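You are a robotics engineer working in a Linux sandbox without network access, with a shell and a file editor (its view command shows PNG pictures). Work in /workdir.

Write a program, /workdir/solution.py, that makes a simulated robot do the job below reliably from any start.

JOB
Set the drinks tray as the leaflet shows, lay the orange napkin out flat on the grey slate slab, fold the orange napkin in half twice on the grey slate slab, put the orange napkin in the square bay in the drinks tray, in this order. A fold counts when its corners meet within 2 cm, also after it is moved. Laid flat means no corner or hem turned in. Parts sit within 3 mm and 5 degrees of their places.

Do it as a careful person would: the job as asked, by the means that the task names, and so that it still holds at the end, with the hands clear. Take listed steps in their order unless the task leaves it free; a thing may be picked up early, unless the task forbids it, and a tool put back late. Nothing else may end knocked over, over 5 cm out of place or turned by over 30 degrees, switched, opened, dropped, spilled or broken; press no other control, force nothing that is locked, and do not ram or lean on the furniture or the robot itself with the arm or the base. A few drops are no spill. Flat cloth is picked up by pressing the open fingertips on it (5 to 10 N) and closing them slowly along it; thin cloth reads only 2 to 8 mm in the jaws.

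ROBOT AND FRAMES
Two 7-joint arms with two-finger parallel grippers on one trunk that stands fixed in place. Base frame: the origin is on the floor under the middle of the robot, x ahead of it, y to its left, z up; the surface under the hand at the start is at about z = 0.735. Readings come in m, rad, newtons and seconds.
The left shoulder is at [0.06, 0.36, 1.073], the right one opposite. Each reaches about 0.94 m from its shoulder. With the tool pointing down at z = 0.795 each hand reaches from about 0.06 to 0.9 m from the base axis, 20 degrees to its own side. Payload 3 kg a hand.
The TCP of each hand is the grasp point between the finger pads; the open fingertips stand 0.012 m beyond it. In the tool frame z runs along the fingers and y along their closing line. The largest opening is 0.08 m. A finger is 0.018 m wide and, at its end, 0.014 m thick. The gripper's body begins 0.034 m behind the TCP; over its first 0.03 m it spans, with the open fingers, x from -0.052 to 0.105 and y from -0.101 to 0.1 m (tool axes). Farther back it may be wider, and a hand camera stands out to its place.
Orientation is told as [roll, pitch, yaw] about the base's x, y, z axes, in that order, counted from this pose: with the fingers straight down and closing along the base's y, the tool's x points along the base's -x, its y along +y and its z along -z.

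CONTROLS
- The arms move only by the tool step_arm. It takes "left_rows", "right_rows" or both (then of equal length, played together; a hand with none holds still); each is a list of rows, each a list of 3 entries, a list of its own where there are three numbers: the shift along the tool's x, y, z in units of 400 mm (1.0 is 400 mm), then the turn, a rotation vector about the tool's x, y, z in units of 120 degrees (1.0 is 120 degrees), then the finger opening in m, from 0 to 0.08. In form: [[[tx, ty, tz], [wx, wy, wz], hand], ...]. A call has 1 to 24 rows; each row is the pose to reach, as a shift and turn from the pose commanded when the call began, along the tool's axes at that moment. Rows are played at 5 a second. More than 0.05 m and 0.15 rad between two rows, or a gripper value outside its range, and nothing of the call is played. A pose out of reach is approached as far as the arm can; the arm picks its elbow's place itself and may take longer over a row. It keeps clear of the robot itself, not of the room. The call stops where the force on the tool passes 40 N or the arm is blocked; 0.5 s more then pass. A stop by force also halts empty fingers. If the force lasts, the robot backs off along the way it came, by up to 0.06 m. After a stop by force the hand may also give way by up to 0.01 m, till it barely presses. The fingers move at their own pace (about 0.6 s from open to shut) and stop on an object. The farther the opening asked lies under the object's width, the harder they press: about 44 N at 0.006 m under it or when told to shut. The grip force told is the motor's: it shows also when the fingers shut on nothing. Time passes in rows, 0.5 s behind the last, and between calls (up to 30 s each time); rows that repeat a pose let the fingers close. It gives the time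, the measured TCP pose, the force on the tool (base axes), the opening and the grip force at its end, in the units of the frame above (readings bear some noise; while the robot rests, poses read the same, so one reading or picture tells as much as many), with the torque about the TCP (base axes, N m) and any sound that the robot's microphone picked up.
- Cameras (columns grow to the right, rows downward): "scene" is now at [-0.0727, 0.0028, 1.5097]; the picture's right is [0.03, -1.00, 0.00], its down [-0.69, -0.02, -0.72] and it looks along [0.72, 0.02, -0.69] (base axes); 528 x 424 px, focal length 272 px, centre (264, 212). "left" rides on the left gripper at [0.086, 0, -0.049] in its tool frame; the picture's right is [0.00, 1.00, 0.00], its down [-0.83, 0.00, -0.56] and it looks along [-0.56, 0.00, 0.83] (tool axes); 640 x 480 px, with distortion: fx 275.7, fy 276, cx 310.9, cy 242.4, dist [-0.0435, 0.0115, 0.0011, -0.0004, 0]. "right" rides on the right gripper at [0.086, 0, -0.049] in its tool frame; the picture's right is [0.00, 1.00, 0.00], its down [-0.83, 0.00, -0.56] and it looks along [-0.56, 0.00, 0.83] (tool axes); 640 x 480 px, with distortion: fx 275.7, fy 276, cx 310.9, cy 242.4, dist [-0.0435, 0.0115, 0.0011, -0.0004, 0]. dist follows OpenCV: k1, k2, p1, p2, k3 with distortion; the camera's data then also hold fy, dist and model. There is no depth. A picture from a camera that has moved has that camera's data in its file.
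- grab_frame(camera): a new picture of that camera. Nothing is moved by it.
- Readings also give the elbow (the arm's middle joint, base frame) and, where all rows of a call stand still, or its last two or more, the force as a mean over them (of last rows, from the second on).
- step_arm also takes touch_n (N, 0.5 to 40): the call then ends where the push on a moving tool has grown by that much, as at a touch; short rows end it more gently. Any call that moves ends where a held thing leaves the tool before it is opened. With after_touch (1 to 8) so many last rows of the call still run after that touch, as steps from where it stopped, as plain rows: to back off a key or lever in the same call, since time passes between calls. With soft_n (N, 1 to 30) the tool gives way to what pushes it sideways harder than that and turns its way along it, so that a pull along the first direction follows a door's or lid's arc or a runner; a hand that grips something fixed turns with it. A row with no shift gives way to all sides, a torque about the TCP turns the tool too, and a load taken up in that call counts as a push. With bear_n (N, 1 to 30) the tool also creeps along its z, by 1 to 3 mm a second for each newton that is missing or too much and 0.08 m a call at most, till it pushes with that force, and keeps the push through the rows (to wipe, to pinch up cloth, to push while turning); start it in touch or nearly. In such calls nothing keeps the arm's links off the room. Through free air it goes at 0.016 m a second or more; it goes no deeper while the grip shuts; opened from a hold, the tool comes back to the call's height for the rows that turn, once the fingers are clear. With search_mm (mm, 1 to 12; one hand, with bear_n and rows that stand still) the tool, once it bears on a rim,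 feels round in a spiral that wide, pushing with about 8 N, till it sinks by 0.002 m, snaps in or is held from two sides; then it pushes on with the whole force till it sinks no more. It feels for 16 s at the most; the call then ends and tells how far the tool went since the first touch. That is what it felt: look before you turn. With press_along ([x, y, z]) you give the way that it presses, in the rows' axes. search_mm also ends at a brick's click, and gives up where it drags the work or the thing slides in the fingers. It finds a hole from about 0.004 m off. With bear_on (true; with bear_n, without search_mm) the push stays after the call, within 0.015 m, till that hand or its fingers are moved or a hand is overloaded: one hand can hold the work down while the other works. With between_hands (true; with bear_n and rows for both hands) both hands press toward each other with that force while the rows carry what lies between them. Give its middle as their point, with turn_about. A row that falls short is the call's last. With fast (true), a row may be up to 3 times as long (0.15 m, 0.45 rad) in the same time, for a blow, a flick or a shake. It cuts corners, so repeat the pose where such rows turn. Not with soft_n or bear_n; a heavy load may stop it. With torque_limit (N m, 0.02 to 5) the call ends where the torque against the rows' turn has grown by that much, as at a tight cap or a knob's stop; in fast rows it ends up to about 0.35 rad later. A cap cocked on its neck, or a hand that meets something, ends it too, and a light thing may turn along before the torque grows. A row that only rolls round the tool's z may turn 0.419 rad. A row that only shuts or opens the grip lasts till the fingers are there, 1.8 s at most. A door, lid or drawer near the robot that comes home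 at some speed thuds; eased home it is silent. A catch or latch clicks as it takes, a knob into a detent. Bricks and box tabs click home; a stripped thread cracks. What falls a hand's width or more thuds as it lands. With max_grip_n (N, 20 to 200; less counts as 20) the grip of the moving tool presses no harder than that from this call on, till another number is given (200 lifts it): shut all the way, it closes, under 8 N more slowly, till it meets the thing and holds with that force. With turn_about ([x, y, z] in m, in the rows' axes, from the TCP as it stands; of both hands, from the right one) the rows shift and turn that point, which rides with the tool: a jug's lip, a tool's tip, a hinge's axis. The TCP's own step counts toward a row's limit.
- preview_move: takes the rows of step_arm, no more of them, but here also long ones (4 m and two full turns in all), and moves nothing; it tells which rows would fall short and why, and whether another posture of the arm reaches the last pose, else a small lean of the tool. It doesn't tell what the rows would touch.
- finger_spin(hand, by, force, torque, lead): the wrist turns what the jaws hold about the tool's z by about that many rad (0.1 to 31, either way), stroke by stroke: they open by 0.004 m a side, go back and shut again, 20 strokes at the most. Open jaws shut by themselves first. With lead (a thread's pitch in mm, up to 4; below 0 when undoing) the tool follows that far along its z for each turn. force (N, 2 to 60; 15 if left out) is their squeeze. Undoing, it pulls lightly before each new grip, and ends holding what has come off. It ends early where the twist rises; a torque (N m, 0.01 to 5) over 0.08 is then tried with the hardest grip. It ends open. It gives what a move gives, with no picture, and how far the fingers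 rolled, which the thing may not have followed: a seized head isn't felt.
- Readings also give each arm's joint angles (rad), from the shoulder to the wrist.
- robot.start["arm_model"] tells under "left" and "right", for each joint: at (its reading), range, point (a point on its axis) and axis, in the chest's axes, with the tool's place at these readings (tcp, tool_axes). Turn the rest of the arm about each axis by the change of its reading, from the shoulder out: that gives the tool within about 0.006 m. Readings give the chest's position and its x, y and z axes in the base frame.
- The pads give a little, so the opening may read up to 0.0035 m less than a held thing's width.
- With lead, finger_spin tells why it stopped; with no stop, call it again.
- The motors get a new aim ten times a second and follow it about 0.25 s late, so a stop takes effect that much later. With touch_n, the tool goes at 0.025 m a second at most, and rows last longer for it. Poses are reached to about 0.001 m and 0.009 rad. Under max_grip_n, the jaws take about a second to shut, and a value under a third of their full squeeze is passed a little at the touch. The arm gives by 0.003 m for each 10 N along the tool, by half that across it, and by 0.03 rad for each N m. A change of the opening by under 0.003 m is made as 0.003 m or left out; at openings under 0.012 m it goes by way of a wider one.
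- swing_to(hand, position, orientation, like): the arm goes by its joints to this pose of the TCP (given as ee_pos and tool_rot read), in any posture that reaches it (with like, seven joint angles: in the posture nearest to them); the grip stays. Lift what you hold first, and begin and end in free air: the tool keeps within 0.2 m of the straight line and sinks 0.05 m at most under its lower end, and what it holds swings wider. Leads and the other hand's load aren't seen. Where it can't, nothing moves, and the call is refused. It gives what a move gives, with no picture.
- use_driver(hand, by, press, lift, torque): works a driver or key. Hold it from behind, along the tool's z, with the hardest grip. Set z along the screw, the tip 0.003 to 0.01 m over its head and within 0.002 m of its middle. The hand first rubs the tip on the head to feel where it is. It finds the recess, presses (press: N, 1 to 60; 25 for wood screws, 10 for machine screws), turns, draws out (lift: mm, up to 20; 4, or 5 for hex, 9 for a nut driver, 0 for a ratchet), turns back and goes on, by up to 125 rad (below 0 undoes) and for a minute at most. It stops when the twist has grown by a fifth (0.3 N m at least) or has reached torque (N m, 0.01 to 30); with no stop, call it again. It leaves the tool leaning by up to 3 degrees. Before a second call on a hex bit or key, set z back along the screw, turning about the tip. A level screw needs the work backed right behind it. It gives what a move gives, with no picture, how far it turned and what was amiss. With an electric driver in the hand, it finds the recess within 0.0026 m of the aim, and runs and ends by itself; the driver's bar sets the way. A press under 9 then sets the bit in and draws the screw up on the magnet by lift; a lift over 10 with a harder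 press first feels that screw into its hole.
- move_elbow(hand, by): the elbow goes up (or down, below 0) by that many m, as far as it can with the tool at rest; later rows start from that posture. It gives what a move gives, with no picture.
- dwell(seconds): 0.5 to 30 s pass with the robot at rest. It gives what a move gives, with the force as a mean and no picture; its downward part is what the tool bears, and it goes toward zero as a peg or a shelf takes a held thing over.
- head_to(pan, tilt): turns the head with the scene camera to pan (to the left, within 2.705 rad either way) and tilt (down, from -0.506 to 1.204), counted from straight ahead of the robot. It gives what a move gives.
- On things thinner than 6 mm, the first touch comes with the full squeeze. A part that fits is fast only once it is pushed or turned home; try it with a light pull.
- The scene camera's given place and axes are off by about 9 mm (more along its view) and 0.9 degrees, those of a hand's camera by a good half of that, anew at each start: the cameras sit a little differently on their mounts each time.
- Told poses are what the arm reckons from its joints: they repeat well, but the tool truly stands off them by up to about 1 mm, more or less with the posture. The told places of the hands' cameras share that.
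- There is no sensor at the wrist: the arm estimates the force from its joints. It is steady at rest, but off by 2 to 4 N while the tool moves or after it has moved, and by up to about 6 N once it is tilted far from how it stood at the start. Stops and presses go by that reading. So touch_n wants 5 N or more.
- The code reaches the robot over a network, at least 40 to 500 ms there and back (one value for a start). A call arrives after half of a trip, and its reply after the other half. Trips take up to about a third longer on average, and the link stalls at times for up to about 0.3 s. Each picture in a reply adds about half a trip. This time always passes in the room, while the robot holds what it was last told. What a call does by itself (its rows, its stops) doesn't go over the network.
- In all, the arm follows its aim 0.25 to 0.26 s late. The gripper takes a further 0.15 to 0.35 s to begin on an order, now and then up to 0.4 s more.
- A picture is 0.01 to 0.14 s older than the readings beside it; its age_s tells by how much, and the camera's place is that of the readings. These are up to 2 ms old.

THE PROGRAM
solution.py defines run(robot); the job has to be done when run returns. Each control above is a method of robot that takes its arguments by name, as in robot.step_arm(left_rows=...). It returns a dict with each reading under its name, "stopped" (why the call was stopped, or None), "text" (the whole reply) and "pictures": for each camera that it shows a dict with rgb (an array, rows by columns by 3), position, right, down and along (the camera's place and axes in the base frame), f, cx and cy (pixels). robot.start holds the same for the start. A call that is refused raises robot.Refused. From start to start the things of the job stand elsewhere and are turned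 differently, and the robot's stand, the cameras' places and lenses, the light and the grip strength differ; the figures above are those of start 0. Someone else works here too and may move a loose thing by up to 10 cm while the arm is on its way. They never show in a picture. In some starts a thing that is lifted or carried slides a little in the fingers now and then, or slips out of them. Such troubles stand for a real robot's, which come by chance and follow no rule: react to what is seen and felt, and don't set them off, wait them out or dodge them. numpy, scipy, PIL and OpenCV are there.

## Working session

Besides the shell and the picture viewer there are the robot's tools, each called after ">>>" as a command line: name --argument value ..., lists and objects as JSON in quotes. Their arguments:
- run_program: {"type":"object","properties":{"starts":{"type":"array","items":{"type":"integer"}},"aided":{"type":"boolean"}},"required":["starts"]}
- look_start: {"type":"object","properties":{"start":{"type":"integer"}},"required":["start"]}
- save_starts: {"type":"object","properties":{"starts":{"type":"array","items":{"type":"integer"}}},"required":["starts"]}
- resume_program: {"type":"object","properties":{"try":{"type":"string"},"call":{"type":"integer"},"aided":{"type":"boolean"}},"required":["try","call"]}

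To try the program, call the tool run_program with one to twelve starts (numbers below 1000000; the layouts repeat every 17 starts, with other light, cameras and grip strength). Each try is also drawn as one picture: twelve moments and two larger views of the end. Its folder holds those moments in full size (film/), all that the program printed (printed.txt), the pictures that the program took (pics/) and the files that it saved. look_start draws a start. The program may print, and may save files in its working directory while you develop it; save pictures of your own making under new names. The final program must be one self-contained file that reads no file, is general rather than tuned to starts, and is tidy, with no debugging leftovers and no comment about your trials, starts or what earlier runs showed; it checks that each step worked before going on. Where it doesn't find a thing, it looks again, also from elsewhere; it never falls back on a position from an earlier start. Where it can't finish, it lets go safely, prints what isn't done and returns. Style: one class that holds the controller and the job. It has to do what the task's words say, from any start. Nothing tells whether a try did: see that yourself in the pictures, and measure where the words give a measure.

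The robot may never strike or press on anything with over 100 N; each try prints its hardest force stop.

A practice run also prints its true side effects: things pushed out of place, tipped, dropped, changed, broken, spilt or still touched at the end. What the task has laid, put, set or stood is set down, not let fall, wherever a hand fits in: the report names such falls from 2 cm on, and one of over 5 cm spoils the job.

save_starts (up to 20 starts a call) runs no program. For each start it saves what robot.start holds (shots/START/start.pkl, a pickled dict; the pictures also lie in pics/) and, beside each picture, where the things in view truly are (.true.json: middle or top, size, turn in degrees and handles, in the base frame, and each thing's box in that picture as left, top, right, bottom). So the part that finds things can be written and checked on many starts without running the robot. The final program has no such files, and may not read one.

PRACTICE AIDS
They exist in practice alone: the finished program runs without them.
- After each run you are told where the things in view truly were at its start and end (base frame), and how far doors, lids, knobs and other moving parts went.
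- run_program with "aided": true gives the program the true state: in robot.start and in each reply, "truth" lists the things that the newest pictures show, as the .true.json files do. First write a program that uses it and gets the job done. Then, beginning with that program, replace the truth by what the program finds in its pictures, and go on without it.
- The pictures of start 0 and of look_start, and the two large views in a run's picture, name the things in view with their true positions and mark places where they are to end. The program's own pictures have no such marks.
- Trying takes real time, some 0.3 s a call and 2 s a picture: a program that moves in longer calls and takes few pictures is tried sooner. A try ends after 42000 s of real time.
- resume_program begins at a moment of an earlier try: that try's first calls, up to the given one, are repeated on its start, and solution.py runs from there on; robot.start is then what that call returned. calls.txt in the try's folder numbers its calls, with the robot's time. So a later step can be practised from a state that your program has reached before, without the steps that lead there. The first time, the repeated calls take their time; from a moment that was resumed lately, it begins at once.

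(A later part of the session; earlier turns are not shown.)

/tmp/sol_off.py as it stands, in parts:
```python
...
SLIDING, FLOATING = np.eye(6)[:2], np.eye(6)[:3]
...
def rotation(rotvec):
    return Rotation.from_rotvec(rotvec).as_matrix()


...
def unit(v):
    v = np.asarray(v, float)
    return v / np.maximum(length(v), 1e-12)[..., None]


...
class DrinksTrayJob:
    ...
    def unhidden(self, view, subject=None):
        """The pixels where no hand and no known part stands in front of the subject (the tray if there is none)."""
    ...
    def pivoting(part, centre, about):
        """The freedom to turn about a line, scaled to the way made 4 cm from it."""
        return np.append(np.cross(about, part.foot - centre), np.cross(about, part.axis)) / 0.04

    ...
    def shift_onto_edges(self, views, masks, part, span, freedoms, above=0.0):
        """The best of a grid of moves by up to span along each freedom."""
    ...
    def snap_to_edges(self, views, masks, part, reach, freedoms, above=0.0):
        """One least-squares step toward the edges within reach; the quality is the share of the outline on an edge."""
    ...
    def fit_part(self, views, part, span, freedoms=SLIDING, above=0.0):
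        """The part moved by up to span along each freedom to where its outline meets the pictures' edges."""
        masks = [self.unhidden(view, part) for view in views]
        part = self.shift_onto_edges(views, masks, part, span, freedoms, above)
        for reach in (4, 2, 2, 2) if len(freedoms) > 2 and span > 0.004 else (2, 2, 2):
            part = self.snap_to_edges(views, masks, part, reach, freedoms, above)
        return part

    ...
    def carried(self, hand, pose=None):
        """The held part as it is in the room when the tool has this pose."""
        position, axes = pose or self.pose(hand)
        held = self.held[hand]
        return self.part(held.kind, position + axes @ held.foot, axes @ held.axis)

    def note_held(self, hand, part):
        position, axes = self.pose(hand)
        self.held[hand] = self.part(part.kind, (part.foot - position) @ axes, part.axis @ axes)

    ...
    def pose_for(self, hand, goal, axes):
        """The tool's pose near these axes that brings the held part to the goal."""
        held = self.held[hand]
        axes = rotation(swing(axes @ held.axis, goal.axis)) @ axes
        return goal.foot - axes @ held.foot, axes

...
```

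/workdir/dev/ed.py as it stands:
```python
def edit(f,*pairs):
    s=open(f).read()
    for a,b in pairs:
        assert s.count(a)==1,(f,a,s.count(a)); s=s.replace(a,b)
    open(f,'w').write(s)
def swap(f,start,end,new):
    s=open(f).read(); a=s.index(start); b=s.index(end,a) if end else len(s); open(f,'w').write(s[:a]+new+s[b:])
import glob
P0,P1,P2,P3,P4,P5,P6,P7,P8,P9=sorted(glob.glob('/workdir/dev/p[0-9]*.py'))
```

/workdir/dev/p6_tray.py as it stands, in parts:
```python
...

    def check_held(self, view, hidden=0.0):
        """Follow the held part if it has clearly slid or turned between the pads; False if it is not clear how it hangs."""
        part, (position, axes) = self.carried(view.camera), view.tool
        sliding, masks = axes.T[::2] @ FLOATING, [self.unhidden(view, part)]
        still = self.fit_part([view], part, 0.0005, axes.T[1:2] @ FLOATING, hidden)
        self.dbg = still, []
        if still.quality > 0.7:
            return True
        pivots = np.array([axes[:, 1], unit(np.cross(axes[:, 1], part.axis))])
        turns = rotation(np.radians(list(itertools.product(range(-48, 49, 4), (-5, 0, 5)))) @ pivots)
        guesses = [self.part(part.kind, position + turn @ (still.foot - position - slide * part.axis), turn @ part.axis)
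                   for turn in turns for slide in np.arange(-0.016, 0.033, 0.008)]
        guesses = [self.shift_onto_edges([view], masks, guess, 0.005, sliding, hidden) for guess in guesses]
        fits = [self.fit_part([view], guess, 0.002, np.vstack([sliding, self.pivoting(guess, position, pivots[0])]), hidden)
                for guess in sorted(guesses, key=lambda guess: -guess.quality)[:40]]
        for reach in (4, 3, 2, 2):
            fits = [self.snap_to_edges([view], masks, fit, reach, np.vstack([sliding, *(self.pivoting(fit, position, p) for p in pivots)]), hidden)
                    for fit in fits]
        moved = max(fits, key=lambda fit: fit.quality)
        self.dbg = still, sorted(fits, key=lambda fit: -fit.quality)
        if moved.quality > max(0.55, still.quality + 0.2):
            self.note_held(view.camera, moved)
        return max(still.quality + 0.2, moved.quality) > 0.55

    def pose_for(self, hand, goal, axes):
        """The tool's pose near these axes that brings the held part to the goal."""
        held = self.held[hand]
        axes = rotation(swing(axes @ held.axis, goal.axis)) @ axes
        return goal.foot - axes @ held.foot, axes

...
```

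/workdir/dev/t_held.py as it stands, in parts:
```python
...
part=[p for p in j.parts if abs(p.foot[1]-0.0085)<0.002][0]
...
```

```bash
cd /workdir; cat dev/p0_head.py dev/p1_motion.py; cat dev/p4_partvision.py
```

```text
"""Set the drinks tray, then spread the napkin on the slab, fold it twice and put it in the tray's bay."""

import contextlib
import itertools
from types import SimpleNamespace

import cv2
import numpy as np
from scipy import ndimage
from scipy.optimize import least_squares
from scipy.spatial.transform import Rotation

STEPS = ("set the drinks tray", "lay the napkin out flat", "fold the napkin twice", "put the napkin in the bay")
HANDS = ("left", "right")
SIDE = {"left": 1.0, "right": -1.0}
OTHER = {"left": "right", "right": "left"}
UP = np.array([0.0, 0.0, 1.0])
FINGERS_DOWN = np.diag([-1.0, 1.0, -1.0])
TABLE = 0.735
# After so many seconds no step with the napkin is begun anew.
PATIENCE = 4200

# Sections of a finger: z, half width, inner and outer face counted from the pad.
FINGER = ((0.012, 0.009, 0.0, 0.014), (-0.008, 0.009, 0.0, 0.016), (-0.009, 0.009, 0.005, 0.016),
          (-0.022, 0.011, 0.011, 0.026), (-0.04, 0.011, 0.009, 0.027))
# The hand as boxes (low and high corner) and drums (radius, from z, to z) in the tool frame.
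HAND_BOXES = np.array([[(-19, -104, -122), (19, 104, -34)], [(-26, -65, -110), (26, 65, -58)], [(-32, 0, -157), (32, 90, -115)],
                       [(-53, -17, -82), (-26, 17, -43)], [(72, -24, -88), (116, 24, -44)], [(26, -10, -100), (80, 10, -68)]]) / 1000
HAND_CORNERS = np.array([corner for box in HAND_BOXES for corner in itertools.product(*box.T)])
HAND_DRUMS = ((0.033, -0.11, -0.08), (0.044, -0.29, -0.107))
WRIST_BACK, WRIST_ASIDE, ARM_LENGTH = 0.207, 0.088, 0.719
REST_POSTURE = (-0.6, -0.5, 0.05, 2.7, 0.0, 1.0, -0.8)
# With the elbow out, a hand at the table's edge can point down and ahead: the postures for both.
EDGE_POSTURES = {"left": ((-1.4, 0.7, 1.3, 2.4, -1.0, 1.1, -0.8), (-1.8, 1.1, 1.3, 2.6, -2.3, 0.8, 0.0)),
                 "right": ((-0.1, 0.8, 1.0, 1.8, -0.9, 0.9, -0.3), (0.0, 0.9, 0.95, 1.95, -1.9, 0.7, 0.6))}
EYE, GAZE = np.array([0.086, 0.0, -0.049]), np.array([-0.56, 0.0, 0.83])

# The tray in its own frame: u runs from the bay to the glasses, v to the left of that.
TRAY_HALF = np.array([0.195, 0.102])
TRAY_TOP, TRAY_FLOOR = TABLE + 0.022, TABLE + 0.009
TRAY_HANDLES = np.array([(u, v) for u in (-0.207, 0.207) for v in np.linspace(-0.036, 0.036, 9)])
BAY_MIDDLE, BAY_HALF = np.array([-0.095, 0.0]), np.array([0.092, 0.094])
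SEATS = {"decanter": [(0.036, 0.046)], "pot": [(0.036, -0.05)],
         "glass": [(u, v) for u in (0.106, 0.162) for v in (0.064, 0.0, -0.064)]}
SEAT_RADIUS = {"decanter": 0.0288, "pot": 0.0288, "glass": 0.0176}
LEAFLET_WIDTH = 0.42

# The parts are round: (radius, height) from the foot up.
PROFILES = {kind: np.array(profile) / 1000 for kind, profile in {
    "decanter": [(26.5, 0), (28, 2.7), (28, 75), (12.9, 100), (12.2, 121), (14.3, 122.6), (14.9, 128)],
    "stopper": [(6.1, 0), (7.5, 3.2), (7.8, 15), (10, 15.2), (14.8, 18.2), (14.7, 30.7), (8.7, 37.3)],
    "pot": [(24.7, 0), (27.9, 3.2), (27.9, 46.6), (27.1, 48.2)],
    "lid": [(20.5, 0), (22.5, 5.8), (27.6, 6.1), (28.2, 10.6), (7.7, 15.6), (9, 27.5), (5.7, 31.2)],
    "glass": [(16.8, 0), (18.8, 54.2)],
    "ring": [(19, 0), (19, 16)]}.items()}
# Shapes whose outlines show within those of the parts.
INSIDES = {kind: np.array(profile) / 1000 for kind, profile in {
    "decanter": [(24.2, 6.5), (25.3, 73.5), (18.7, 84)],
    "pot": [(23.3, 48.2), (23.3, 48.4)],
    "lid": [(7.7, 15.6), (9, 27.5), (5.7, 31.2)],
    "glass": [(15.5, 11.4), (17, 53.8)]}.items()}
# What to look for round each part's axis: colour, height, inner and outer radius, weight.
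MARKS = {
    "pot": [("yellow", 0.047, 0.0235, 0.028, 0.7), ("dark", 0.047, 0, 0.02, 0.5), ("dark", 0.047, 0.024, 0.028, -0.5), ("yellow", 0.047, 0.034, 0.04, -0.5)],
    "lid": [("yellow", 0.01, 0.012, 0.026, 0.8), ("green", 0.027, 0, 0.006, 0.4), ("green", 0.027, 0.012, 0.017, -0.8), ("yellow", 0.01, 0.033, 0.04, -0.8)],
    "glass": [("green", 0.008, 0, 0.014, 0.6), ("green", 0.045, 0, 0.016, 0.6), ("green", 0.025, 0.025, 0.032, -1.0)],
    "decanter": [("wine", 0.012, 0, 0.023, 0.6), ("wine", 0.07, 0, 0.023, 0.6), ("wine", 0.04, 0.038, 0.05, -1.2)],
    "stopper": [("amber", 0.026, 0, 0.013, 1.2), ("amber", 0.026, 0.019, 0.027, -1.2)],
    "ring": [("walnut", 0.012, 0.008, 0.018, 1.2), ("walnut", 0.012, 0.024, 0.032, -1.5)]}
# What shows of each part however it lies: a colour, and the height and radius of a ball full of it.
BLOBS = {"pot": ("yellow", 0.022, 0.022), "lid": ("yellow", 0.008, 0.018), "glass": ("green", 0.027, 0.015),
         "decanter": ("wine", 0.043, 0.024), "stopper": ("amber", 0.024, 0.011)}
# The ways a fallen part may point: tilt from upright and step between headings, in degrees.
TUMBLES = ((0, 360), (22, 40), (45, 24), (68, 15), (90, 6), (112, 20), (137, 24), (179, 360))
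# Freedoms of a fit are rows of a shift of the part's foot and a change of its axis.
SLIDING, FLOATING = np.eye(6)[:2], np.eye(6)[:3]
COUNTS = {"pot": 1, "lid": 1, "glass": 6, "decanter": 1, "stopper": 1, "ring": 1}
# How high over its foot the fingertips take each part, and how wide it is there.
GRIPS = {"decanter": (0.098, 0.027), "stopper": (0.0185, 0.029), "pot": (0.033, 0.056), "lid": (0.0175, 0.017), "glass": (0.035, 0.037)}
# The part that each closure sits in, and how deep.
CLOSES = {"stopper": ("decanter", 0.015), "lid": ("pot", 0.006)}
# Where each hand looks from in a survey: x, y counted from the tray, z, yaw, pitch.
TOURS = {"left": ((0.66, 0.16, 0.98, 0.0, 0.15), (0.68, -0.01, 0.95, 0.0, 0.15), (0.74, 0.16, 0.98, -1.57, 0.1),
                  (0.73, 0.06, 0.94, -3.14, 0.45), (0.6, 0.1, 0.94, -3.14, 0.45)),
         "right": ((0.66, -0.02, 0.98, 0.0, 0.15), (0.64, -0.28, 0.98, 0.0, 0.15), (0.74, -0.18, 0.98, 1.57, 0.1),
                   (0.73, -0.04, 0.94, 3.14, 0.45), (0.59, -0.27, 0.95, 3.14, 0.45), (0.79, -0.3, 0.96, 3.14, 0.5))}
# Close looks at the empty tray, which pin down how each camera sits on its hand.
CLOSE_LOOKS = {"left": ((0.72, 0.08, 0.835, -1.4, 0.0), (0.75, 0.04, 0.835, -0.3, -0.15)),
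               "right": ((0.74, -0.06, 0.835, 1.4, 0.0), (0.75, -0.02, 0.835, 0.3, -0.15))}
PITCHES, YAWS = np.radians(np.arange(-140, 141, 2.5)), np.radians(np.arange(-180, 180, 7.5))

NAPKIN, LAYER = 0.26, 0.0016
# The slab's depth, and that of the strip of table top in front of it.
SLAB_DEPTH, TABLE_MARGIN = 0.36, 0.0295
# The height of the TCP with the fingertips on flat cloth, and the leans tried for that.
ON_CLOTH, LEANS = 0.0135, sorted(np.arange(-0.6, 0.61, 0.03), key=abs)
# The yaws at which the hands work side by side, with their cameras on the outside.
ABREAST = {"left": -np.pi / 2, "right": np.pi / 2}
# The outward directions of the right, far, left and near hem.
HEMS = np.array([(0.0, -1.0), (1.0, 0.0), (0.0, 1.0), (-1.0, 0.0)])
RIGHT, FAR, LEFT, NEAR = range(4)
# How far a hem is slid out over the table's edge, try by try, and the tilt at which a finger gets under it there.
OVERHANGS, SCOOP_TILT = (0.02, 0.027, 0.02), 0.65
# How far from a corner the fingers take the hem.
INSET = 0.014
# What the jaws read at least on cloth, on a single hem that is doubled over, and on hems that stand crosswise.
THINNEST, DOUBLED, CROSSWISE = 0.0004, 0.00205, 0.007
# For each fold: the hem's length and, for each hand, how far it strokes out to its corner, how far it
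# leans away from the other, and how far off it puts the hem down to allow for the way that settles.
FIRST_FOLD = dict(width=NAPKIN, strokes={"left": 0.03, "right": 0.03}, apart={"left": 0.0, "right": 0.24},
                  allowance={"left": (0.002, 0.003), "right": (-0.003, -0.004)})
SECOND_FOLD = dict(width=NAPKIN / 2, strokes={"left": 0.025, "right": 0.0}, apart={"left": 0.12, "right": 0.24},
                   allowance={"left": (-0.001, -0.001), "right": (-0.004, -0.002)})


class Unfinished(Exception):
    """A step of the job could not be done."""


class Mishap(Exception):
    """A move with the napkin went otherwise than planned."""


def attitude(yaw=0.0, pitch=0.0, roll=0.0):
    """Tool axes (as columns) for angles counted from the fingers-down pose."""
    return Rotation.from_euler("xyz", [roll, pitch, yaw]).as_matrix() @ FINGERS_DOWN


def turn_between(a, b):
    return Rotation.from_matrix(a.T @ b).as_rotvec()


def turned(axes, rotvec):
    return axes @ rotation(rotvec)


def swing(a, b):
    """The shortest rotation vector that takes direction a to direction b."""
    normal = np.cross(a, b)
    return unit(normal) * np.arctan2(length(normal), np.sum(a * b, axis=-1))[..., None]


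def rotation(rotvec):
    return Rotation.from_rotvec(rotvec).as_matrix()


def length(v):
    return np.linalg.norm(v, axis=-1)


def unit(v):
    v = np.asarray(v, float)
    return v / np.maximum(length(v), 1e-12)[..., None]


def heading(angle):
    return np.stack([np.cos(angle), np.sin(angle)], axis=-1)


def bearing(v):
    return np.arctan2(v[..., 1], v[..., 0])


def across(v):
    return np.stack([-v[..., 1], v[..., 0]], axis=-1)


def wrap(angle, period=2 * np.pi):
    return (angle + period / 2) % period - period / 2


def ramp(value, low, high):
    return np.clip((value - low) / (high - low), 0.0, 1.0)


def at(xy, z):
    """Points of the plan view lifted to height z."""
    xy = np.asarray(xy, float)[..., :2]
    return np.concatenate([xy, np.broadcast_to(z, xy.shape[:-1])[..., None]], axis=-1)


class DrinksTrayJob:
    def __init__(self, robot):
        self.robot = robot
        self.state = dict(robot.start)
        self.opening = {hand: 0.08 for hand in HANDS}
        chest = np.array(self.state["chest position"])
        self.shoulder = {hand: chest + self.state["arm_model"][hand]["point"][0] for hand in HANDS}
        self.mount = {camera: np.zeros(6) for camera in (*HANDS, "scene")}
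        self.white = {camera: np.array([210.0, 203.0, 183.0]) for camera in self.mount}
        self.tray = self.slab = self.lanes = self.stage = None
        self.steps_done = 0
        self.parts = []
        self.held = {hand: None for hand in HANDS}
        self.pinching = set()
        self.creased_hem = NEAR
        self.leaflet = self.heap = np.zeros((0, 3))

    # ------------------------------------------------------------------ motion

    def pose(self, hand):
        roll, pitch, yaw = self.state[hand + "_tool_rot"]
        return np.array(self.state[hand + "_ee_pos"]), attitude(yaw, pitch, roll)

    def width(self, hand):
        return self.state[hand + "_width"]

    def play(self, paths, **options):
        """Run equally long lists of (position, axes, opening), one a hand; gives the reason of a stop."""
        while any(paths.values()):
            lead = max(self.rows_needed(self.pose(hand), path[0], 0.048, 0.145) for hand, path in paths.items())
            paths = {hand: self.line(self.pose(hand), path[0], lead, path[0][2]) + path[1:] for hand, path in paths.items()}
            rows = {}
            for hand, path in paths.items():
                origin, axes = self.pose(hand)
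                self.opening[hand] = path[:24][-1][2]
                rows[hand + "_rows"] = [[((p - origin) @ axes / 0.4).tolist(), (turn_between(axes, r) / np.radians(120)).tolist(), float(w)]
                                        for p, r, w in path[:24]]
            self.state.update(self.robot.step_arm(**rows, **options))
            if self.state["stopped"]:
                return self.state["stopped"]
            paths = {hand: path[24:] for hand, path in paths.items()}
        return None

    @staticmethod
    def rows_needed(start, end, step, turn=0.13):
        return max(1, int(np.ceil(max(length(end[0] - start[0]) / step, length(turn_between(start[1], end[1])) / turn))))

    @staticmethod
    def line(start, end, count, opening):
        rotvec = turn_between(start[1], end[1])
        return [(start[0] + (end[0] - start[0]) * s, turned(start[1], rotvec * s), opening)
                for s in np.arange(1, count + 1) / count]

    def through(self, hand, poses, opening=None, step=0.04, **options):
        """Move one hand along straight lines through the poses."""
        opening = self.opening[hand] if opening is None else opening
        path, last = [], self.pose(hand)
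        for pose in poses:
            path += self.line(last, pose, self.rows_needed(last, pose, step), opening)
            last = pose
        return self.play({hand: path}, **options)

    def move(self, hand, position=None, axes=None, opening=None, step=0.04, **options):
        position = self.pose(hand)[0] if position is None else np.asarray(position, float)
        axes = self.pose(hand)[1] if axes is None else axes
        return self.through(hand, [(position, axes)], opening, step, **options)

    def together(self, routes, step=0.04, **options):
        """Move both hands in time with each other through as many poses each."""
        paths, last = {hand: [] for hand in routes}, {hand: self.pose(hand) for hand in routes}
        for poses in zip(*routes.values()):
            count = max(self.rows_needed(last[hand], pose, step) for hand, pose in zip(routes, poses))
            for hand, pose in zip(routes, poses):
                paths[hand] += self.line(last[hand], pose, count, self.opening[hand])
                last[hand] = pose
        return self.play(paths, **options)

    def fingers(self, hand, openings, **options):
        return self.play({hand: [(*self.pose(hand), w) for w in openings]}, **options)

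    # --------------------------------------------------------- seeing the parts

    @staticmethod
    def part(kind, foot, axis=UP, seat=None):
        return SimpleNamespace(kind=kind, foot=np.array(foot, float), axis=np.array(axis, float), seat=seat)

    @staticmethod
    def to_room(part, local):
        """Points of a part's own frame (z along its axis) in the room."""
        return part.foot + local @ rotation(swing(UP, part.axis)).T

    def paint_part(self, view, canvas, part, value, grow=0.0):
        circle = heading(np.linspace(0, 2 * np.pi, 24, endpoint=False))
        hoops = self.to_room(part, np.array([at((r + grow) * circle, z) for r, z in PROFILES[part.kind]]))
        origin, axes = self.frame(view)
        if ((hoops - origin) @ axes[:, 2]).min() > 0.01:
            for k in range(len(hoops) - 1):
                self.paint(view, canvas, hoops[k:k + 2].reshape(-1, 3), value)

    def unhidden(self, view, subject=None):
        """The pixels where no hand and no known part stands in front of the subject (the tray if there is none)."""
        free, eye = view.free.copy(), self.frame(view)[0]
        for part in self.parts:
            if subject is None:
                self.paint_part(view, free, part, 0, 0.002)
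            elif part is not subject and length((part.foot - subject.foot)[:2]) > 0.02:
                if length((part.foot - eye)[:2]) < length((subject.foot - eye)[:2]):
                    self.paint_part(view, free, part, 0, 0.002)
        return free

    def colour_maps(self, view):
        """For each pixel, how much it looks like each of the parts' colours."""
        if not hasattr(view, "maps"):
            red, yellow, light = self.tones(view)
            view.maps = {
                "green": ramp(0.2 * yellow - red, 0.0, 0.15) * ramp(yellow, 0.08, 0.25),
                "yellow": ramp(red, -0.12, -0.02) * np.maximum(ramp(yellow - 2.3 * red, 0.05, 0.2), ramp(yellow - 1.5 * red, 0.2, 0.5)) * ramp(light, -1.3, -0.8),
                "amber": ramp(yellow - 0.6 * red, 0.3, 0.55) * ramp(red - 0.12 * yellow, 0.08, 0.2) * ramp(light, -0.9, -0.5),
                "dark": ramp(-light, 0.55, 0.95),
                "orange": np.maximum(ramp(red, 0.5, 0.62), ramp(red - yellow, 0.18, 0.3)) * ramp(light, -0.7, -0.45),
                "wine": ramp(red - 0.8 * yellow, 0.12, 0.02) * np.maximum(ramp(-light, 0.5, 0.9), 0.6 * ramp(red, 0.15, 0.08)) * ramp(red, -0.3, -0.12),
                "walnut": ramp(red - 0.8 * yellow, 0.04, 0.14) * ramp(-light, 0.35, 0.75)}
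        return view.maps

    def votes(self, views, marks, places):
        """How well these marks round each place account for the colours in the views."""
        score, pitch = np.zeros(places.shape[:2]), length(places[0, 1] - places[0, 0])
        for colour, height, inner, outer, weight in marks:
            total, count = np.zeros_like(score), np.zeros_like(score)
            for view in views:
                pixels = self.project(view, at(places, TABLE + height))
                seen = self.in_sight(view, pixels)
                total += seen * np.sqrt(self.sample(self.colour_maps(view)[colour], pixels))
                count += seen
            shared = (total / np.maximum(count, 1)) ** 2
            reach = int(outer / pitch) + 1
            radius = pitch * length(self.grid((-reach, -reach), (reach + 1, reach + 1), 1))
            band = ((radius >= inner) & (radius <= outer)).astype(float)
            known = np.minimum(count, min(len(views), 2)) / min(len(views), 2)
            score += weight * cv2.filter2D(shared * known, -1, band / band.sum(), borderType=cv2.BORDER_CONSTANT)
        return score

    def outline(self, view, part):
        """Points on the part's outline in its own frame, their pixels and their outward normals there."""
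        axes = self.to_room(part, np.eye(3)) - part.foot
        eye = axes @ (self.frame(view)[0] - part.foot)
        spacing = 2.5 * length(eye) / view.focal[0]
        points, tangents = [], []
        for profile in filter(np.any, (PROFILES[part.kind], INSIDES.get(part.kind))):
            spots, ways = [], []
            for r, z in profile:
                circle = heading(np.arange(0, 2 * np.pi, spacing / r))
                spots.append(at(r * circle, z))
                ways.append(at(across(circle), 0.0))
            for (r0, z0), (r1, z1) in zip(profile[:-1], profile[1:]):
                grazing = (r0 + (r1 - r0) / (z1 - z0) * (eye[2] - z0)) / max(length(eye[:2]), 1e-6)
                for side in (-1, 1) if abs(grazing) < 1 else ():
                    out = heading(bearing(eye) + side * np.arccos(grazing))
                    low, way = at(r0 * out, z0), at((r1 - r0) * out, z1 - z0)
                    count = int(length(np.cross(way, unit(eye))) / spacing)
                    spots.append(low + (np.arange(count)[:, None] + 0.5) / max(count, 1) * way)
                    ways.append(np.tile(unit(way), (count, 1)))
            spots, ways = np.concatenate(spots), np.concatenate(ways)
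            levels = np.union1d(profile[:, 1], np.arange(profile[0, 1], profile[-1, 1], 0.001))
            share = (levels - eye[2]) / (spots[:, 2:] - eye[2] + 1e-9)
            passing = length(eye[:2] + share[..., None] * (spots[:, None, :2] - eye[:2]))
            clear = np.max(np.interp(levels, profile[:, 1], profile[:, 0]) - passing, axis=1) < 0.0001
            points.append(spots[clear])
            tangents.append(ways[clear])
        points, tangents = np.concatenate(points), np.concatenate(tangents)
        pixels, ahead, outside = (self.project(view, self.to_room(part, p))
                                  for p in (points, points + 0.001 * tangents, points * [1.05, 1.05, 1]))
        normals = across(unit(ahead - pixels))
        return points, pixels, normals * np.sign(np.sum(normals * (outside - pixels), axis=1))[:, None]

    def shifted(self, part, freedoms, amounts):
        change = np.asarray(amounts) @ freedoms
        return self.part(part.kind, part.foot + change[:3], unit(part.axis + change[3:]))

    @staticmethod
    def middle(part):
        return part.foot + part.axis * PROFILES[part.kind][-1, 1] / 2

    @staticmethod
    def pivoting(part, centre, about):
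        """The freedom to turn about a line, scaled to the way made 4 cm from it."""
        return np.append(np.cross(about, part.foot - centre), np.cross(about, part.axis)) / 0.04

    def outline_terms(self, view, free, part, freedoms, above):
        points, pixels, normals = self.outline(view, part)
        keep = self.in_sight(view, pixels, free) & (points[:, 2] >= above)
        points, pixels, normals = points[keep], pixels[keep], normals[keep]
        nudged = [self.project(view, self.to_room(self.shifted(part, freedoms, 1e-4 * e), points)) for e in np.eye(len(freedoms))]
        return pixels, normals, np.sum((nudged - pixels) * normals, axis=-1).T / 1e-4

    def shift_onto_edges(self, views, masks, part, span, freedoms, above=0.0):
        """The best of a grid of moves by up to span along each freedom."""
        steps = np.linspace(-span, span, 21 if len(freedoms) < 3 else 13)
        trials = np.array(list(itertools.product(steps, repeat=len(freedoms))))
        merit, count = -1e-3 * length(trials), 20
        for view, free in zip(views, masks):
            pixels, normals, slopes = self.outline_terms(view, free, part, freedoms, above)
            if len(pixels):
                moves = np.round(2 * slopes @ trials.T).astype(int)
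                most = np.abs(moves).max() + 4
                strength = self.edge_strength(view, pixels, normals, np.arange(-most, most + 1) / 2)
                strength = ndimage.maximum_filter1d(strength, 1 + int(2 * np.median(length(slopes)) * (steps[1] - steps[0])), axis=1)
                merit += np.take_along_axis(strength / (strength + 12.0), moves + most, axis=1).sum(axis=0)
                count += len(pixels)
        part = self.shifted(part, freedoms, trials[merit.argmax()])
        part.quality = merit.max() / count
        return part

    def snap_to_edges(self, views, masks, part, reach, freedoms, above=0.0):
        """One least-squares step toward the edges within reach; the quality is the share of the outline on an edge."""
        normal, pull, agree = np.eye(len(freedoms)) / 0.002 ** 2, np.zeros(len(freedoms)), np.zeros(0)
        for view, free in zip(views, masks):
            pixels, normals, slopes = self.outline_terms(view, free, part, freedoms, above)
            if len(pixels):
                found, clear = self.find_edges(view, pixels, normals, reach, free=free)
                gaps = np.sum((found - pixels) * normals, axis=1)
                weights = clear / (1 + (gaps / (0.35 * reach)) ** 2)
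                normal += slopes.T @ (slopes * weights[:, None])
                pull += slopes.T @ (weights * gaps)
                agree = np.append(agree, (np.abs(gaps) < 1.3) & (clear > 0.1))
        part = self.shifted(part, freedoms, np.linalg.solve(normal, pull))
        part.quality = agree.sum() / max(len(agree), 20)
        return part

    def fit_part(self, views, part, span, freedoms=SLIDING, above=0.0):
        """The part moved by up to span along each freedom to where its outline meets the pictures' edges."""
        masks = [self.unhidden(view, part) for view in views]
        part = self.shift_onto_edges(views, masks, part, span, freedoms, above)
        for reach in (4, 2, 2, 2) if len(freedoms) > 2 and span > 0.004 else (2, 2, 2):
            part = self.snap_to_edges(views, masks, part, reach, freedoms, above)
        return part

    def colour_vote(self, views, part):
        """How much of the part's colour the pictures show where it is taken to be."""
        colour, height, radius = BLOBS[part.kind]
        ball = part.foot + height * part.axis + 0.8 * radius * unit(self.grid((-2, -2, -2), (3, 3, 3), 1).reshape(-1, 3))
        votes = np.concatenate([self.sample(self.colour_maps(view)[colour], pixels)[self.in_sight(view, pixels)]
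                                for view in views for pixels in [self.project(view, ball)]])
        return votes.sum() / max(len(votes), 1)

    def fit_tumbled(self, views, kind, centre):
        """The part that best fits the pictures with its blob near this point, whichever way it points."""
        _, height, radius = BLOBS[kind]
        masks = [self.unhidden(view, self.part(kind, centre)) for view in views]
        axes = np.concatenate([at(np.sin(tilt) * heading(np.arange(0, 6.28, step)), np.cos(tilt)) for tilt, step in np.radians(TUMBLES)])

        def refined(part, reaches):
            for reach in reaches:
                tilts = [self.pivoting(part, self.middle(part), about) for about in rotation(swing(UP, part.axis)).T[:2]]
                part = self.snap_to_edges(views, masks, part, reach, np.vstack([FLOATING, tilts]))
            part.vote = self.colour_vote(views, part)
            return part

        def best(fits, count):
            return sorted(fits, key=lambda part: -part.quality - 0.2 * getattr(part, "vote", 0.0))[:count]

        fits = []
        for _ in range(2):
            rough = [self.shift_onto_edges(views, masks, self.part(kind, centre - height * axis, axis), 0.006 + radius / 3, FLOATING) for axis in axes]
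            fits = best(fits + [refined(part, (6, 4, 4, 3, 2, 2, 2)) for part in best(rough, 20)], 3)
            centre = fits[0].foot + height * fits[0].axis
        # The outline can catch on an edge within the part, so the best fits are tried again along their axes, and level.
        widest, tall = PROFILES[kind].max(axis=0)
        retries = [self.part(kind, part.foot + shift * part.axis, part.axis) for part in fits for shift in (-0.012, -0.008, -0.004, 0.004, 0.008, 0.012)]
        retries += [self.part(kind, at(self.middle(part), TABLE + widest) - tall / 2 * axis, axis)
                    for part in fits if abs(part.axis[2]) < 0.5 for axis in at(heading(bearing(part.axis) + np.array([-0.06, 0.0, 0.06])), 0.0)]
        fits += [refined(part, (4, 3, 3, 2, 2, 2)) for part in retries]
        return best([part for part in fits if self.surface_points(part)[:, 2].min() > TABLE - 0.006] or fits, 1)[0]

    def search_area(self):
        return self.grid((0.46, self.tray[1] - 0.56), (1.08, self.tray[1] + 0.42), 0.003)

    def detect(self, views, kind, count):
        """Up to count parts of this kind that stand on the table, away from the known ones."""
        places = self.search_area()
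        score = self.votes(views, MARKS[kind], places)
        score[np.all(np.abs(self.in_tray(places)) < TRAY_HALF + 0.008, axis=-1)] = 0
        radius = PROFILES[kind][:, 0].max()
        for other in self.parts:
            if {kind, other.kind} != {"stopper", "ring"}:
                score[length(places - other.foot[:2]) < radius + PROFILES[other.kind][:, 0].max() - 0.006] = 0
        found = []
        while len(found) < count + 2 and score.max() > 0.2:
            best = np.unravel_index(score.argmax(), score.shape)
            part = self.fit_part(views, self.part(kind, at(places[best], TABLE)), 0.007)
            part.vote = score[best]
            found.append(part)
            score[length(places - places[best]) < 1.7 * radius] = 0
        found = [part for part in found if part.quality > 0.55 and part.vote > 0.45]
        return sorted(found, key=lambda part: -part.vote * part.quality)[:count]

    def blobs(self, views, kind, count):
        """The likeliest points for a part of this kind in any pose, away from the known parts."""
        colour, _, radius = BLOBS[kind]
        places, heights = self.search_area(), radius + np.array([0.003, 0.014, 0.025])
        far = PROFILES[kind].max() / 2 + 0.018
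        score = np.array([self.votes(views, [(colour, z, 0, radius, 1.0), (colour, z, far, far + 0.01, -1.0)], places) for z in heights])
        for point in self.leaflet[self.leaflet[:, 2] <= TABLE]:
            score[:, (places[..., 0] > point[0]) & (np.abs(places[..., 1] - point[1]) < 0.01)] = 0
        for other in self.parts:
            score[:, length(places - self.middle(other)[:2]) < PROFILES[other.kind][:, 0].max() + (0.012 if other.kind != "ring" else -1)] = 0
        found = []
        while len(found) < count and score.max() > 0.1:
            level, *best = np.unravel_index(score.argmax(), score.shape)
            found.append(at(places[tuple(best)], TABLE + heights[level]))
            score[:, length(places - found[-1][:2]) < far] = 0
        return found

    def find_leaflet(self, views):
        """Points on the leaflet that leans behind the tray, for the hands to keep clear of."""
        places = self.grid((self.tray[0], self.tray[1] - 0.4), (1.1, self.tray[1] + 0.4), 0.004)
        pale, count = np.zeros(places.shape[:2]), np.zeros(places.shape[:2])
        for view in views:
            colours, seen = self.plan_view(view, at(places, TABLE))
            red, yellow, light = self.tones(view, colours)
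            pale += seen & (red < 0.07) & (yellow < 0.08) & (light > -0.45)
            count += seen
        paper = (pale > 0.7 * count) & (count > 1) & np.any(np.abs(self.in_tray(places)) > TRAY_HALF + 0.005, axis=-1)
        paper = ndimage.binary_opening(paper, np.ones((2, 8)))
        columns = np.flatnonzero(paper.any(axis=0))
        if len(columns) > 20:
            foot = places[paper.argmax(axis=0)[columns], columns]
            foot = foot[np.abs(foot[:, 0] - np.percentile(foot[:, 0], 30)) < 0.025]
            y = foot[0, 1] + np.arange(-0.01, LEAFLET_WIDTH + 0.02, 0.015)
            x = np.polyval(np.polyfit(foot[:, 1], foot[:, 0], 1), y) - 0.004
            self.leaflet = np.concatenate([at(np.c_[x + 0.4 * rise, y], TABLE + rise) for rise in np.arange(0, 0.28, 0.02)])

    def find_heap(self, views):
        """Points over the crumpled napkin, for the hands to keep clear of."""
        places = self.grid((0.51, self.tray[1]), (0.95, self.tray[1] + 0.65), 0.01)
        labels, _ = ndimage.label(self.votes(views, [("orange", 0.008, 0, 0.005, 1.0)], places) > 0.4)
        if labels.any():
            self.heap = at(places[labels == 1 + np.bincount(labels.ravel())[1:].argmax()], TABLE + 0.04)
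```

```bash
cd /workdir; cat dev/t_held.py; echo ------; cat dev/off.py; echo -----; cat dev/un.py; echo ----; cat dev/xlib.py
```

```text
exec(open('/workdir/dev/un.py').read())
import time
def trace(r,hand,part,j,seq,gap,ims,box):
    for n,span,doubt in seq[0]:
        v=one(j,r,n,gap+(0.016 if doubt<0.7 else 0)); j.look=lambda h:v; j.see_again(hand,part,span,doubt)
    j.note_held(hand,part); h0=j.held[hand]
    for n,hid in seq[1]:
        v=one(j,r,n,gap); b=j.carried(hand); t=time.time(); j.dbg=None
        j.check_held(v,hid); c=j.carried(hand); h=j.held[hand]
        def d(p):
            P,A=v.tool; f=(p.foot-P)@A; a=p.axis@A; return f'{p.quality:.2f}:({1e3*(f[0]-h0.foot[0]):.0f},{1e3*(f[2]-h0.foot[2]):.0f},{np.degrees(swing(h0.axis,a)[1]):.0f},{np.degrees(np.arcsin(a[1])):.0f})'
        print(n,'foot',c.foot,tilt(c),f'{time.time()-t:.0f}s',*([d(j.dbg[0]),'|']+[d(p) for p in j.dbg[1][:12:2]] if j.dbg else []))
        ims.append(label(cv2.resize(overlay(j,v,[c])[box],(330,420)),str(n)))
ims=[]
r='058_start199'; j=setup(r); part=j.of_kind('decanter')[0]; j.parts.remove(part)
trace(r,'right',part,j,([(45,.007,0),(48,.004,.6),(52,.003,.8)],[(56,0),(62,.013),(64,0),(70,.013),(72,0),(78,.013),(80,0)]),.027,ims,np.s_[70:420,190:465])
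r='058_start200'; j=setup(r)
part=[p for p in j.parts if abs(p.foot[1]-0.0085)<0.002][0]
j.parts=[p for p in j.parts if p.kind=='glass' and p is not part and abs(p.foot[1]+0.1365)>0.002]+j.goals()[:4]
trace(r,'left',part,j,([(203,.007,0),(206,.004,.6),(209,.003,.8)],[(212,0),(218,.013),(220,0),(225,.013),(231,0),(236,0),(241,0)]),.036,ims,np.s_[170:440,220:432])
save(ims[:5]+ims[6:7]+ims[7:13],6,sc=0.85)
------
import glob,pickle,sys,os
src=''.join(open(f).read() for f in sorted(glob.glob('/workdir/dev/p[0-9]*.py')))
open('/tmp/sol_off.py','w').write(src)
exec(compile(src,'/tmp/sol_off.py','exec'),globals())
np.set_printoptions(precision=4,suppress=True,linewidth=200)
SURVEY=[0,1,19,3,5,6,24,9,10,28,12,13]
def job():
    return DrinksTrayJob(SimpleNamespace(start=pickle.load(open('/workdir/shots/0/start.pkl','rb'))))
def load(j,f):
    d=pickle.load(open(f,'rb')); j.state.update(d['st'])
    if 'mount' in d: j.mount=d['mount']
    v=j.view_of(d.get('cam','right'),d['pic']); v.truth=d.get('truth'); v.raw=d['pic']['rgb']; v.d=d; return v
def truth(vs,name):
    o={}
    for v in vs:
        for t in v.truth:
            if t['name'].endswith(name): o[str(t)]=t
    return list(o.values())
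def save(ims,cols,out='/workdir/v/a.png',sc=1):
    ims=[np.clip(i,0,255).astype(np.uint8) for i in ims]
    ims=[np.dstack([i]*3) if i.ndim==2 else i for i in ims]
    H=max(i.shape[0] for i in ims);W=max(i.shape[1] for i in ims)
    ims=[cv2.copyMakeBorder(i,0,H-i.shape[0]+1,0,W-i.shape[1]+1,0) for i in ims]
    while len(ims)%cols: ims.append(ims[0]*0)
    im=np.vstack([np.hstack(ims[i:i+cols]) for i in range(0,len(ims),cols)])[:,:,::-1]
    if sc!=1: im=cv2.resize(im,None,fx=sc,fy=sc,interpolation=cv2.INTER_AREA if sc<1 else cv2.INTER_CUBIC)
    cv2.imwrite(out,im)
def label(im,t):
    im=np.ascontiguousarray(np.clip(im,0,255).astype(np.uint8)); cv2.putText(im,t,(2,11),0,0.38,(0,0,0),3); cv2.putText(im,t,(2,11),0,0.38,(255,255,0),1); return im
NAMES={'decanter':'decanter','stopper':'glass stopper','pot':'olive pot','lid':'pot lid','glass':'liqueur glass','ring':'stopper ring'}
def trueparts(j,vs):
    return [j.part(k,[*t['centre'][:2],t['foot_top_z'][0]]) for k,n in NAMES.items() for t in truth(vs,n)]
def survey(s):
    cal=pickle.load(open('/workdir/dev/cal.pkl','rb'))
    j=job(); j.mount=cal[s][0]; j.tray=cal[s][1]['right']
    vs=[load(j,f) for f in sorted(glob.glob(f'/workdir/runs/006_start{s}/*.pkl'))]
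    j.balance_colours(vs[:5]); j.balance_colours(vs[5:8])
    return j,vs
def full(f):
    j=job(); d=pickle.load(open(f,'rb'))
    j.white=d['white']; j.tray=d['tray']; j.parts=d['parts']; j.held=d['held']
    return j,load(j,f)
def dots(im,P,c,sc=1):
    for q in P: cv2.circle(im,tuple(np.round(np.clip((q+0.5)*sc-0.5,-9999,9999)).astype(int).tolist()),1 if sc>1.5 else 0,c,-1)
def overlay(j,v,parts=None,sc=1):
    im=cv2.resize(v.raw,None,fx=sc,fy=sc,interpolation=cv2.INTER_CUBIC)
    for p in (j.parts+([j.carried(v.camera)] if j.held.get(v.camera) else []) if parts is None else parts):
        try: dots(im,j.outline(v,p)[1],(255,0,255),sc)
        except Exception as e: pass
    P=j.tray_edges(v,False)[0]; dots(im,j.project(v,at(j.on_tray(P),P[:,2])),(0,255,255),sc)
    return im
def G(p): return sorted(glob.glob('/workdir/runs/'+p))
-----
# rebuild the job's state from the pictures of an unaided run
exec(open('/workdir/dev/off.py').read())
import json
from PIL import Image
def files(r): return sorted([f for f in glob.glob(f'/workdir/runs/{r}/pics/*.json') if 'true' not in f],key=lambda f:int(os.path.basename(f).split('_')[0]))
def num(f): return int(os.path.basename(f).split('_')[0])
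def uview(j,f,gap=0.08):
    d=json.load(open(f)); d['rgb']=np.array(Image.open(f[:-5]+'.png').convert('RGB')); cam=f[:-5].split('_')[-1]
    if cam in HANDS:
        y,dn,al=(np.array(d[k]) for k in('right','down','along')); A=Rotation.from_matrix(np.column_stack([-0.56*al-0.83*dn,y,0.83*al-0.56*dn])).as_matrix()
        j.state[cam+'_ee_pos']=np.array(d['position'])-A@EYE; j.state[cam+'_tool_rot']=Rotation.from_matrix(A@FINGERS_DOWN).as_euler('xyz'); j.state[cam+'_width']=gap
    v=j.view_of(cam,d); v.raw=d['rgb']; v.n=num(f); return v
def pick(j,r,ns,gap=0.08): return [uview(j,f,gap) for f in files(r) if num(f) in ns]
def first(r):
    j=job(); F=[f for f in files(r) if num(f)>0]
    j.tray=j.spot_tray([uview(j,f'/workdir/runs/{r}/pics/000_scene.json')])
    L=[uview(j,f) for f in F[:7]]; assert j.locate_tray(L)
    R=[uview(j,f) for f in F[7:15]]; assert j.locate_tray(R)
    vs=L[2:]+R[2:]; j.find_leaflet(vs); j.find_heap(vs); return j,vs
def call_of(r,n):
    g=[int(l.split()[0]) for l in open(f'/workdir/runs/{r}/calls.txt') if 'grab_frame' in l]; return g[[num(f) for f in files(r) if num(f)>0].index(n)]
def setup(r):
    j=job(); j.__dict__.update(pickle.load(open(f'/workdir/runs/{r}/state.pk','rb'))); return j
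def one(j,r,n,gap=0.08): return pick(j,r,[n],gap)[0]
def tilt(p): return round(float(np.degrees(np.arccos(p.axis[2]))),1)
----

import pickle, time, builtins
def print(*a):
    with open('log.txt','a') as f: builtins.print(*a,file=f)
np.set_printoptions(precision=4,suppress=True,linewidth=200)
class X(DrinksTrayJob):
    t0=time.time(); n=0
    def log(s,m,h='left'):
        print(m,s.state['time_s'],round(time.time()-s.t0,1),s.state[h+'_ee_pos'],s.state[h+'_tool_rot'],s.state[h+'_ft_force'],s.state[h+'_width'],s.state[h+'_grasp_force'],(s.state['stopped'] or '')[:70],[l for l in s.state['text'].split('\n') if 'reach' in l or 'other arm' in l or 'sound' in l or 'search' in l or 'felt' in l])
    def snap(s,c,name=''):
        rep=s.robot.grab_frame(camera=c)
        s.n+=1
        pickle.dump(dict(mount=s.mount,white=s.white,tray=s.tray,parts=s.parts,held=s.held,pic=rep['pictures'][c],cam=c,truth=rep.get('truth'),st={k:v for k,v in s.state.items() if k not in('pictures',)}),open(f'{s.n:03d}{name}.pkl','wb'))
        if 'truth' in rep: s.state['truth']=rep['truth']
        return rep
    def nap(s):
        return [t for t in s.state['truth'] if 'napkin' in t['name']][0]
    def corners(s): return np.array(s.nap()['own_corners'])
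    def yawto(s,h,p,yaw,pitch=0,opening=None,step=0.04):
        p0,R=s.pose(h); e=Rotation.from_matrix(R@FINGERS_DOWN).as_euler('xyz')
        mid=lambda q: bearing(q-s.shoulder[h])-SIDE[h]*0.785
        p=np.array(p,float)
        y0=mid(p0)+wrap(e[2]-mid(p0)); y1=mid(p)+wrap(yaw-mid(p))
        return s.through(h,[(p0+(p-p0)*k,attitude(y0+(y1-y0)*k,e[1]+(pitch-e[1])*k,e[0]*(1-k))) for k in (1/3,2/3,1)],opening,step)
    def xpinch(s,h,xy,yaw,pitch=0,w=0.04,force=7,z0=0.765):
        s.yawto(h,at(xy,0.82),yaw,pitch,w); s.move(h,at(xy,z0))
        s.move(h,at(xy,0.735),step=0.005,touch_n=6); s.log('touch',h)
        s.fingers(h,[w,w]+list(np.arange(w-0.005,0.004,-0.005))+[0,0],bear_n=force)
        s.fingers(h,[0]); s.log('pinch',h)
    def play(s,paths,**o):
        r=super().play(paths,**o); s.left_to_go={h:np.round((s.pose(h)[0]-p[-1][0])*1e3,1) for h,p in paths.items()}
        if r or 'search_mm' in o or 'reach' in s.state['text'] or 'other arm' in s.state['text'] or 'sound' in s.state['text']:
            for h in paths: s.log(f'  !{h} {s.left_to_go[h]}',h)
        return r
    tag=''
    def look(s,c):
        return s.view_of(c,s.snap(c,s.tag)['pictures'][c])
    NAMES={'decanter':'decanter','stopper':'glass stopper','pot':'olive pot','lid':'pot lid','glass':'liqueur glass','ring':'stopper ring'}
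    def err(s,p):
        T=[t for t in s.state.get('truth') or [] if t['name'].endswith(s.NAMES[p.kind])]
        if not T: return None
        c=p.foot+p.axis*PROFILES[p.kind][-1,1]/2
        return np.round(min((c-t['centre'] for t in T),key=length)*1e3,1)
    def survey(s):
        s.tag='sv'; super().survey(); print('SURVEY',s.state['time_s'],s.tray,' '.join(f"{p.kind[:3]}({p.foot[0]:.2f},{p.foot[1]:.2f}){getattr(p,'vote',0)*getattr(p,'quality',0):.2f}" for p in s.parts))
    def plan_step(s,c,g):
        p=super().plan_step(c,g); print('PLAN',g.kind,p.hand,f'cost {p.cost:.1f}',np.round(np.degrees([p.pitch,p.take,p.put])),p.part.foot,p.goal.foot,'' if p.goal is g else f'RELAY {p.goal.axis}',s.state['time_s']); return p
    def take(s,p):
        s.tag='t'+p.part.kind; r=super().take(p); s.log(f' take {r}',p.hand); return r
    def put(s,p):
        s.tag='p'+p.part.kind; r=super().put(p); s.log(f' put {r} {s.err(p.goal)}',p.hand); return r
    def fit_part(s,views,part,*a,**k):
        r=super().fit_part(views,part,*a,**k)
        if s.tag!='sv': print('   fit',s.n,r.kind,np.round((r.foot-part.foot)*1e3,1),np.round(np.degrees(r.axis-part.axis),1),f'q {r.quality:.2f} err',s.err(r))
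        return r
    def fit_tray(s,*a,**k):
        t=s.tray; r=super().fit_tray(*a,**k); print('   tray',s.n,np.round((s.tray-t)*1e3,1),np.round(r,2)); return r
    def fit_tumbled(s,v,k,c):
        t=time.time(); r=super().fit_tumbled(v,k,c); T=[t for t in s.state.get('truth') or [] if t['name'].endswith(s.NAMES[k])]
        T=min(T,key=lambda t:length(t['centre']-c),default={})
        print('TUMBLED',s.n,k,c,r.axis,f'q {r.quality:.2f} v {r.vote:.2f}',s.err(r),'tilt',round(np.degrees(np.arccos(r.axis[2]))),T.get('tilt'),round(time.time()-t)); return r
    def sits_well(s,v,p):
        r=super().sits_well(v,p)
        if (len(v)<3 and (not r or len(v)==2)) or (len(v)>2 and r!=any(q.kind==p.kind and q.seat==p.seat for q in s.parts) and p.kind!='pot'): print('SITS',s.n,p.kind,r,s.err(p))
        return r
    def check_held(s,v,*a):
        h=s.held[v.camera]; super().check_held(v,*a)
        if s.held[v.camera] is not h: print('SLID',s.n,h.kind,(s.held[v.camera].foot-h.foot)*1e3,s.err(s.carried(v.camera)))
```

```bash
cd /workdir; cat > /tmp/e1.py <<'EOF'
exec(open('/workdir/dev/ed.py').read())
swap(P6,'    def check_held(self, view, hidden=0.0):','    def pose_for(','''    def fit_slipped(self, view, part, hidden, rolls):
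        """The held part fitted as slid and turned between the pads, and tipped toward one of them by about these degrees."""
        position, axes = view.tool
        sliding, masks = axes.T[::2] @ FLOATING, [self.unhidden(view, part)]
        pivots = np.array([axes[:, 1], unit(np.cross(axes[:, 1], part.axis))])
        guesses = [self.part(part.kind, position + turn @ (part.foot - position - slide * part.axis), turn @ part.axis)
                   for turn in rotation(np.radians(list(itertools.product(range(-48, 49, 4), rolls))) @ pivots)
                   for slide in np.arange(-0.016, 0.033, 0.008)]
        guesses = [self.shift_onto_edges([view], masks, guess, 0.005, sliding, hidden) for guess in guesses]
        fits = [self.fit_part([view], guess, 0.002, np.vstack([sliding, self.pivoting(guess, position, pivots[0])]), hidden)
                for guess in sorted(guesses, key=lambda guess: -guess.quality)[:30]]
        for reach in (4, 3, 2, 2) if any(rolls) else ():
            fits = [self.snap_to_edges([view], masks, fit, reach, np.vstack([sliding, *(self.pivoting(fit, position, p) for p in pivots)]), hidden)
                    for fit in fits]
        return max(fits, key=lambda fit: fit.quality)

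    def check_held(self, view, hidden=0.0):
        """Follow the held part if it has clearly slid or turned between the pads; False if it is not clear how it hangs."""
        still = self.fit_part([view], self.carried(view.camera), 0.0005, view.tool[1].T[1:2] @ FLOATING, hidden)
        self.dbg = still, []
        for rolls in ((0,), (-5, 0, 5)):
            if still.quality > (0.5 if any(rolls) else 0.7):
                return True
            moved = self.fit_slipped(view, still, hidden, rolls)
            self.dbg[1].append(moved)
            if moved.quality > max(0.6, still.quality + 0.2):
                self.note_held(view.camera, moved)
                return True
        return still.quality > 0.35

''')
EOF
python3 /tmp/e1.py; sed -i 's/j.dbg\[1\]\[:12:2\]/j.dbg[1]/' dev/t_held.py; time python3 dev/t_held.py; ls runs | tr '\n' ' ' | cut -c1-1500; ls runs/050_*/*p[a-z]*.pkl | wc -l
```

```text
56 foot [ 0.8463 -0.1993  0.7682] 25.8 8s 0.24:(-0,0,0,0) | 0.41:(10,27,9,0) 0.85:(50,26,25,-5)
62 foot [ 0.8539 -0.1945  0.7698] 29.7 2s 0.61:(50,26,25,-5) | 0.89:(56,23,28,-5)
64 foot [ 0.8497 -0.2     0.7689] 28.1 0s 0.83:(56,23,28,-5) |
70 foot [ 0.8677 -0.2031  0.7715] 33.6 2s 0.51:(56,23,28,-5) | 0.77:(67,19,31,-5)
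72 foot [ 0.8583 -0.2068  0.7754] 31.2 2s 0.63:(67,19,31,-5) | 0.72:(59,22,26,-5)
78 foot [ 0.8776 -0.208   0.775 ] 44.5 2s 0.46:(67,19,31,-5) | 0.80:(87,12,43,-5)
80 foot [0.5358 0.0439 0.7864] 43.4 3s 0.66:(87,12,43,-5) | 0.79:(85,14,41,-5)
212 foot [0.8586 0.007  0.7778] 0.0 2s 0.66:(0,0,0,-0) | 0.81:(0,-2,-2,-0)
218 foot [0.8578 0.0073 0.7548] 2.0 5s 0.43:(0,0,0,-0) | 0.63:(-0,-4,2,-0) 0.61:(1,-4,2,0)
220 foot [0.8613 0.0063 0.7769] 2.1 7s 0.36:(0,0,-0,-0) | 0.56:(-5,-10,-8,-0) 0.58:(6,-6,1,1)
225 foot [0.8601 0.0079 0.7787] 11.1 1s 0.43:(-0,-0,0,-0) | 0.66:(-9,-14,-14,-0)
231 foot [0.587  0.0761 0.7687] 15.5 2s 0.37:(-9,-14,-14,-0) | 0.65:(6,-6,4,-0)
236 foot [0.5876 0.0754 0.769 ] 15.3 2s 0.64:(6,-6,4,-0) | 0.67:(7,-6,6,-0)
241 foot [0.5878 0.0759 0.7698] 15.6 2s 0.63:(6,-6,4,-0) | 0.68:(7,-6,7,-0)
002_start1 003_start0 004_start0 005_start0 005_start1 005_start3 005_start4 006_start0 006_start1 006_start10 006_start12 006_start13 006_start19 006_start24 006_start28 006_start3 006_start5 006_start6 006_start9 007_start0 007_start1 007_start9 008_start12 008_start14 008_start2 008_start5 008_start7 008_start9 009_start0 009_start11 009_start3 009_start8 010_start0 010_start10 010_start13 010_start6 011_start0 011_start12 011_start13 012_start0 012_start1 012_start10 012_start12 012_start9 013_start1 014_start1 015_start1 016_start1 017_start0 017_start1 017_start12 017_start3 017_start6 018_start0 018_start1 018_start12 018_start3 018_start6 019_start0 019_start1 019_start12 019_start3 019_start6 020_start15 020_start17 020_start20 020_start22 020_start23 020_start29 020_start36 020_start42 021_start0 022_start3 023_start3 024_start3 025_start3 026_start3 027_start3 028_start3 029_start3 030_start3 031_start3 032_start3 033_start3 034_start3 036_start3 044_start138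 045_start138 046_start138 047_start138 048_start138 049_start142 049_start143 049_start144 049_start145 049_start146 049_start147 049_start148 049_start149 049_start150 049_start151 049_start152 049_start153 050_start154 050_start155 050_start156 050_start157 050_start158 050_start159 050_start160 050_start161 050_start162 050_start163 050_start164 050_start165 051_start166 051_start167 051_start168 051_start169 051_start170 051_start171 051_start172 051_start173 051_start174 051_start175 051_start176 051_star
342
real	0m40.832s
user	0m52.614s
sys	0m0.192s
```

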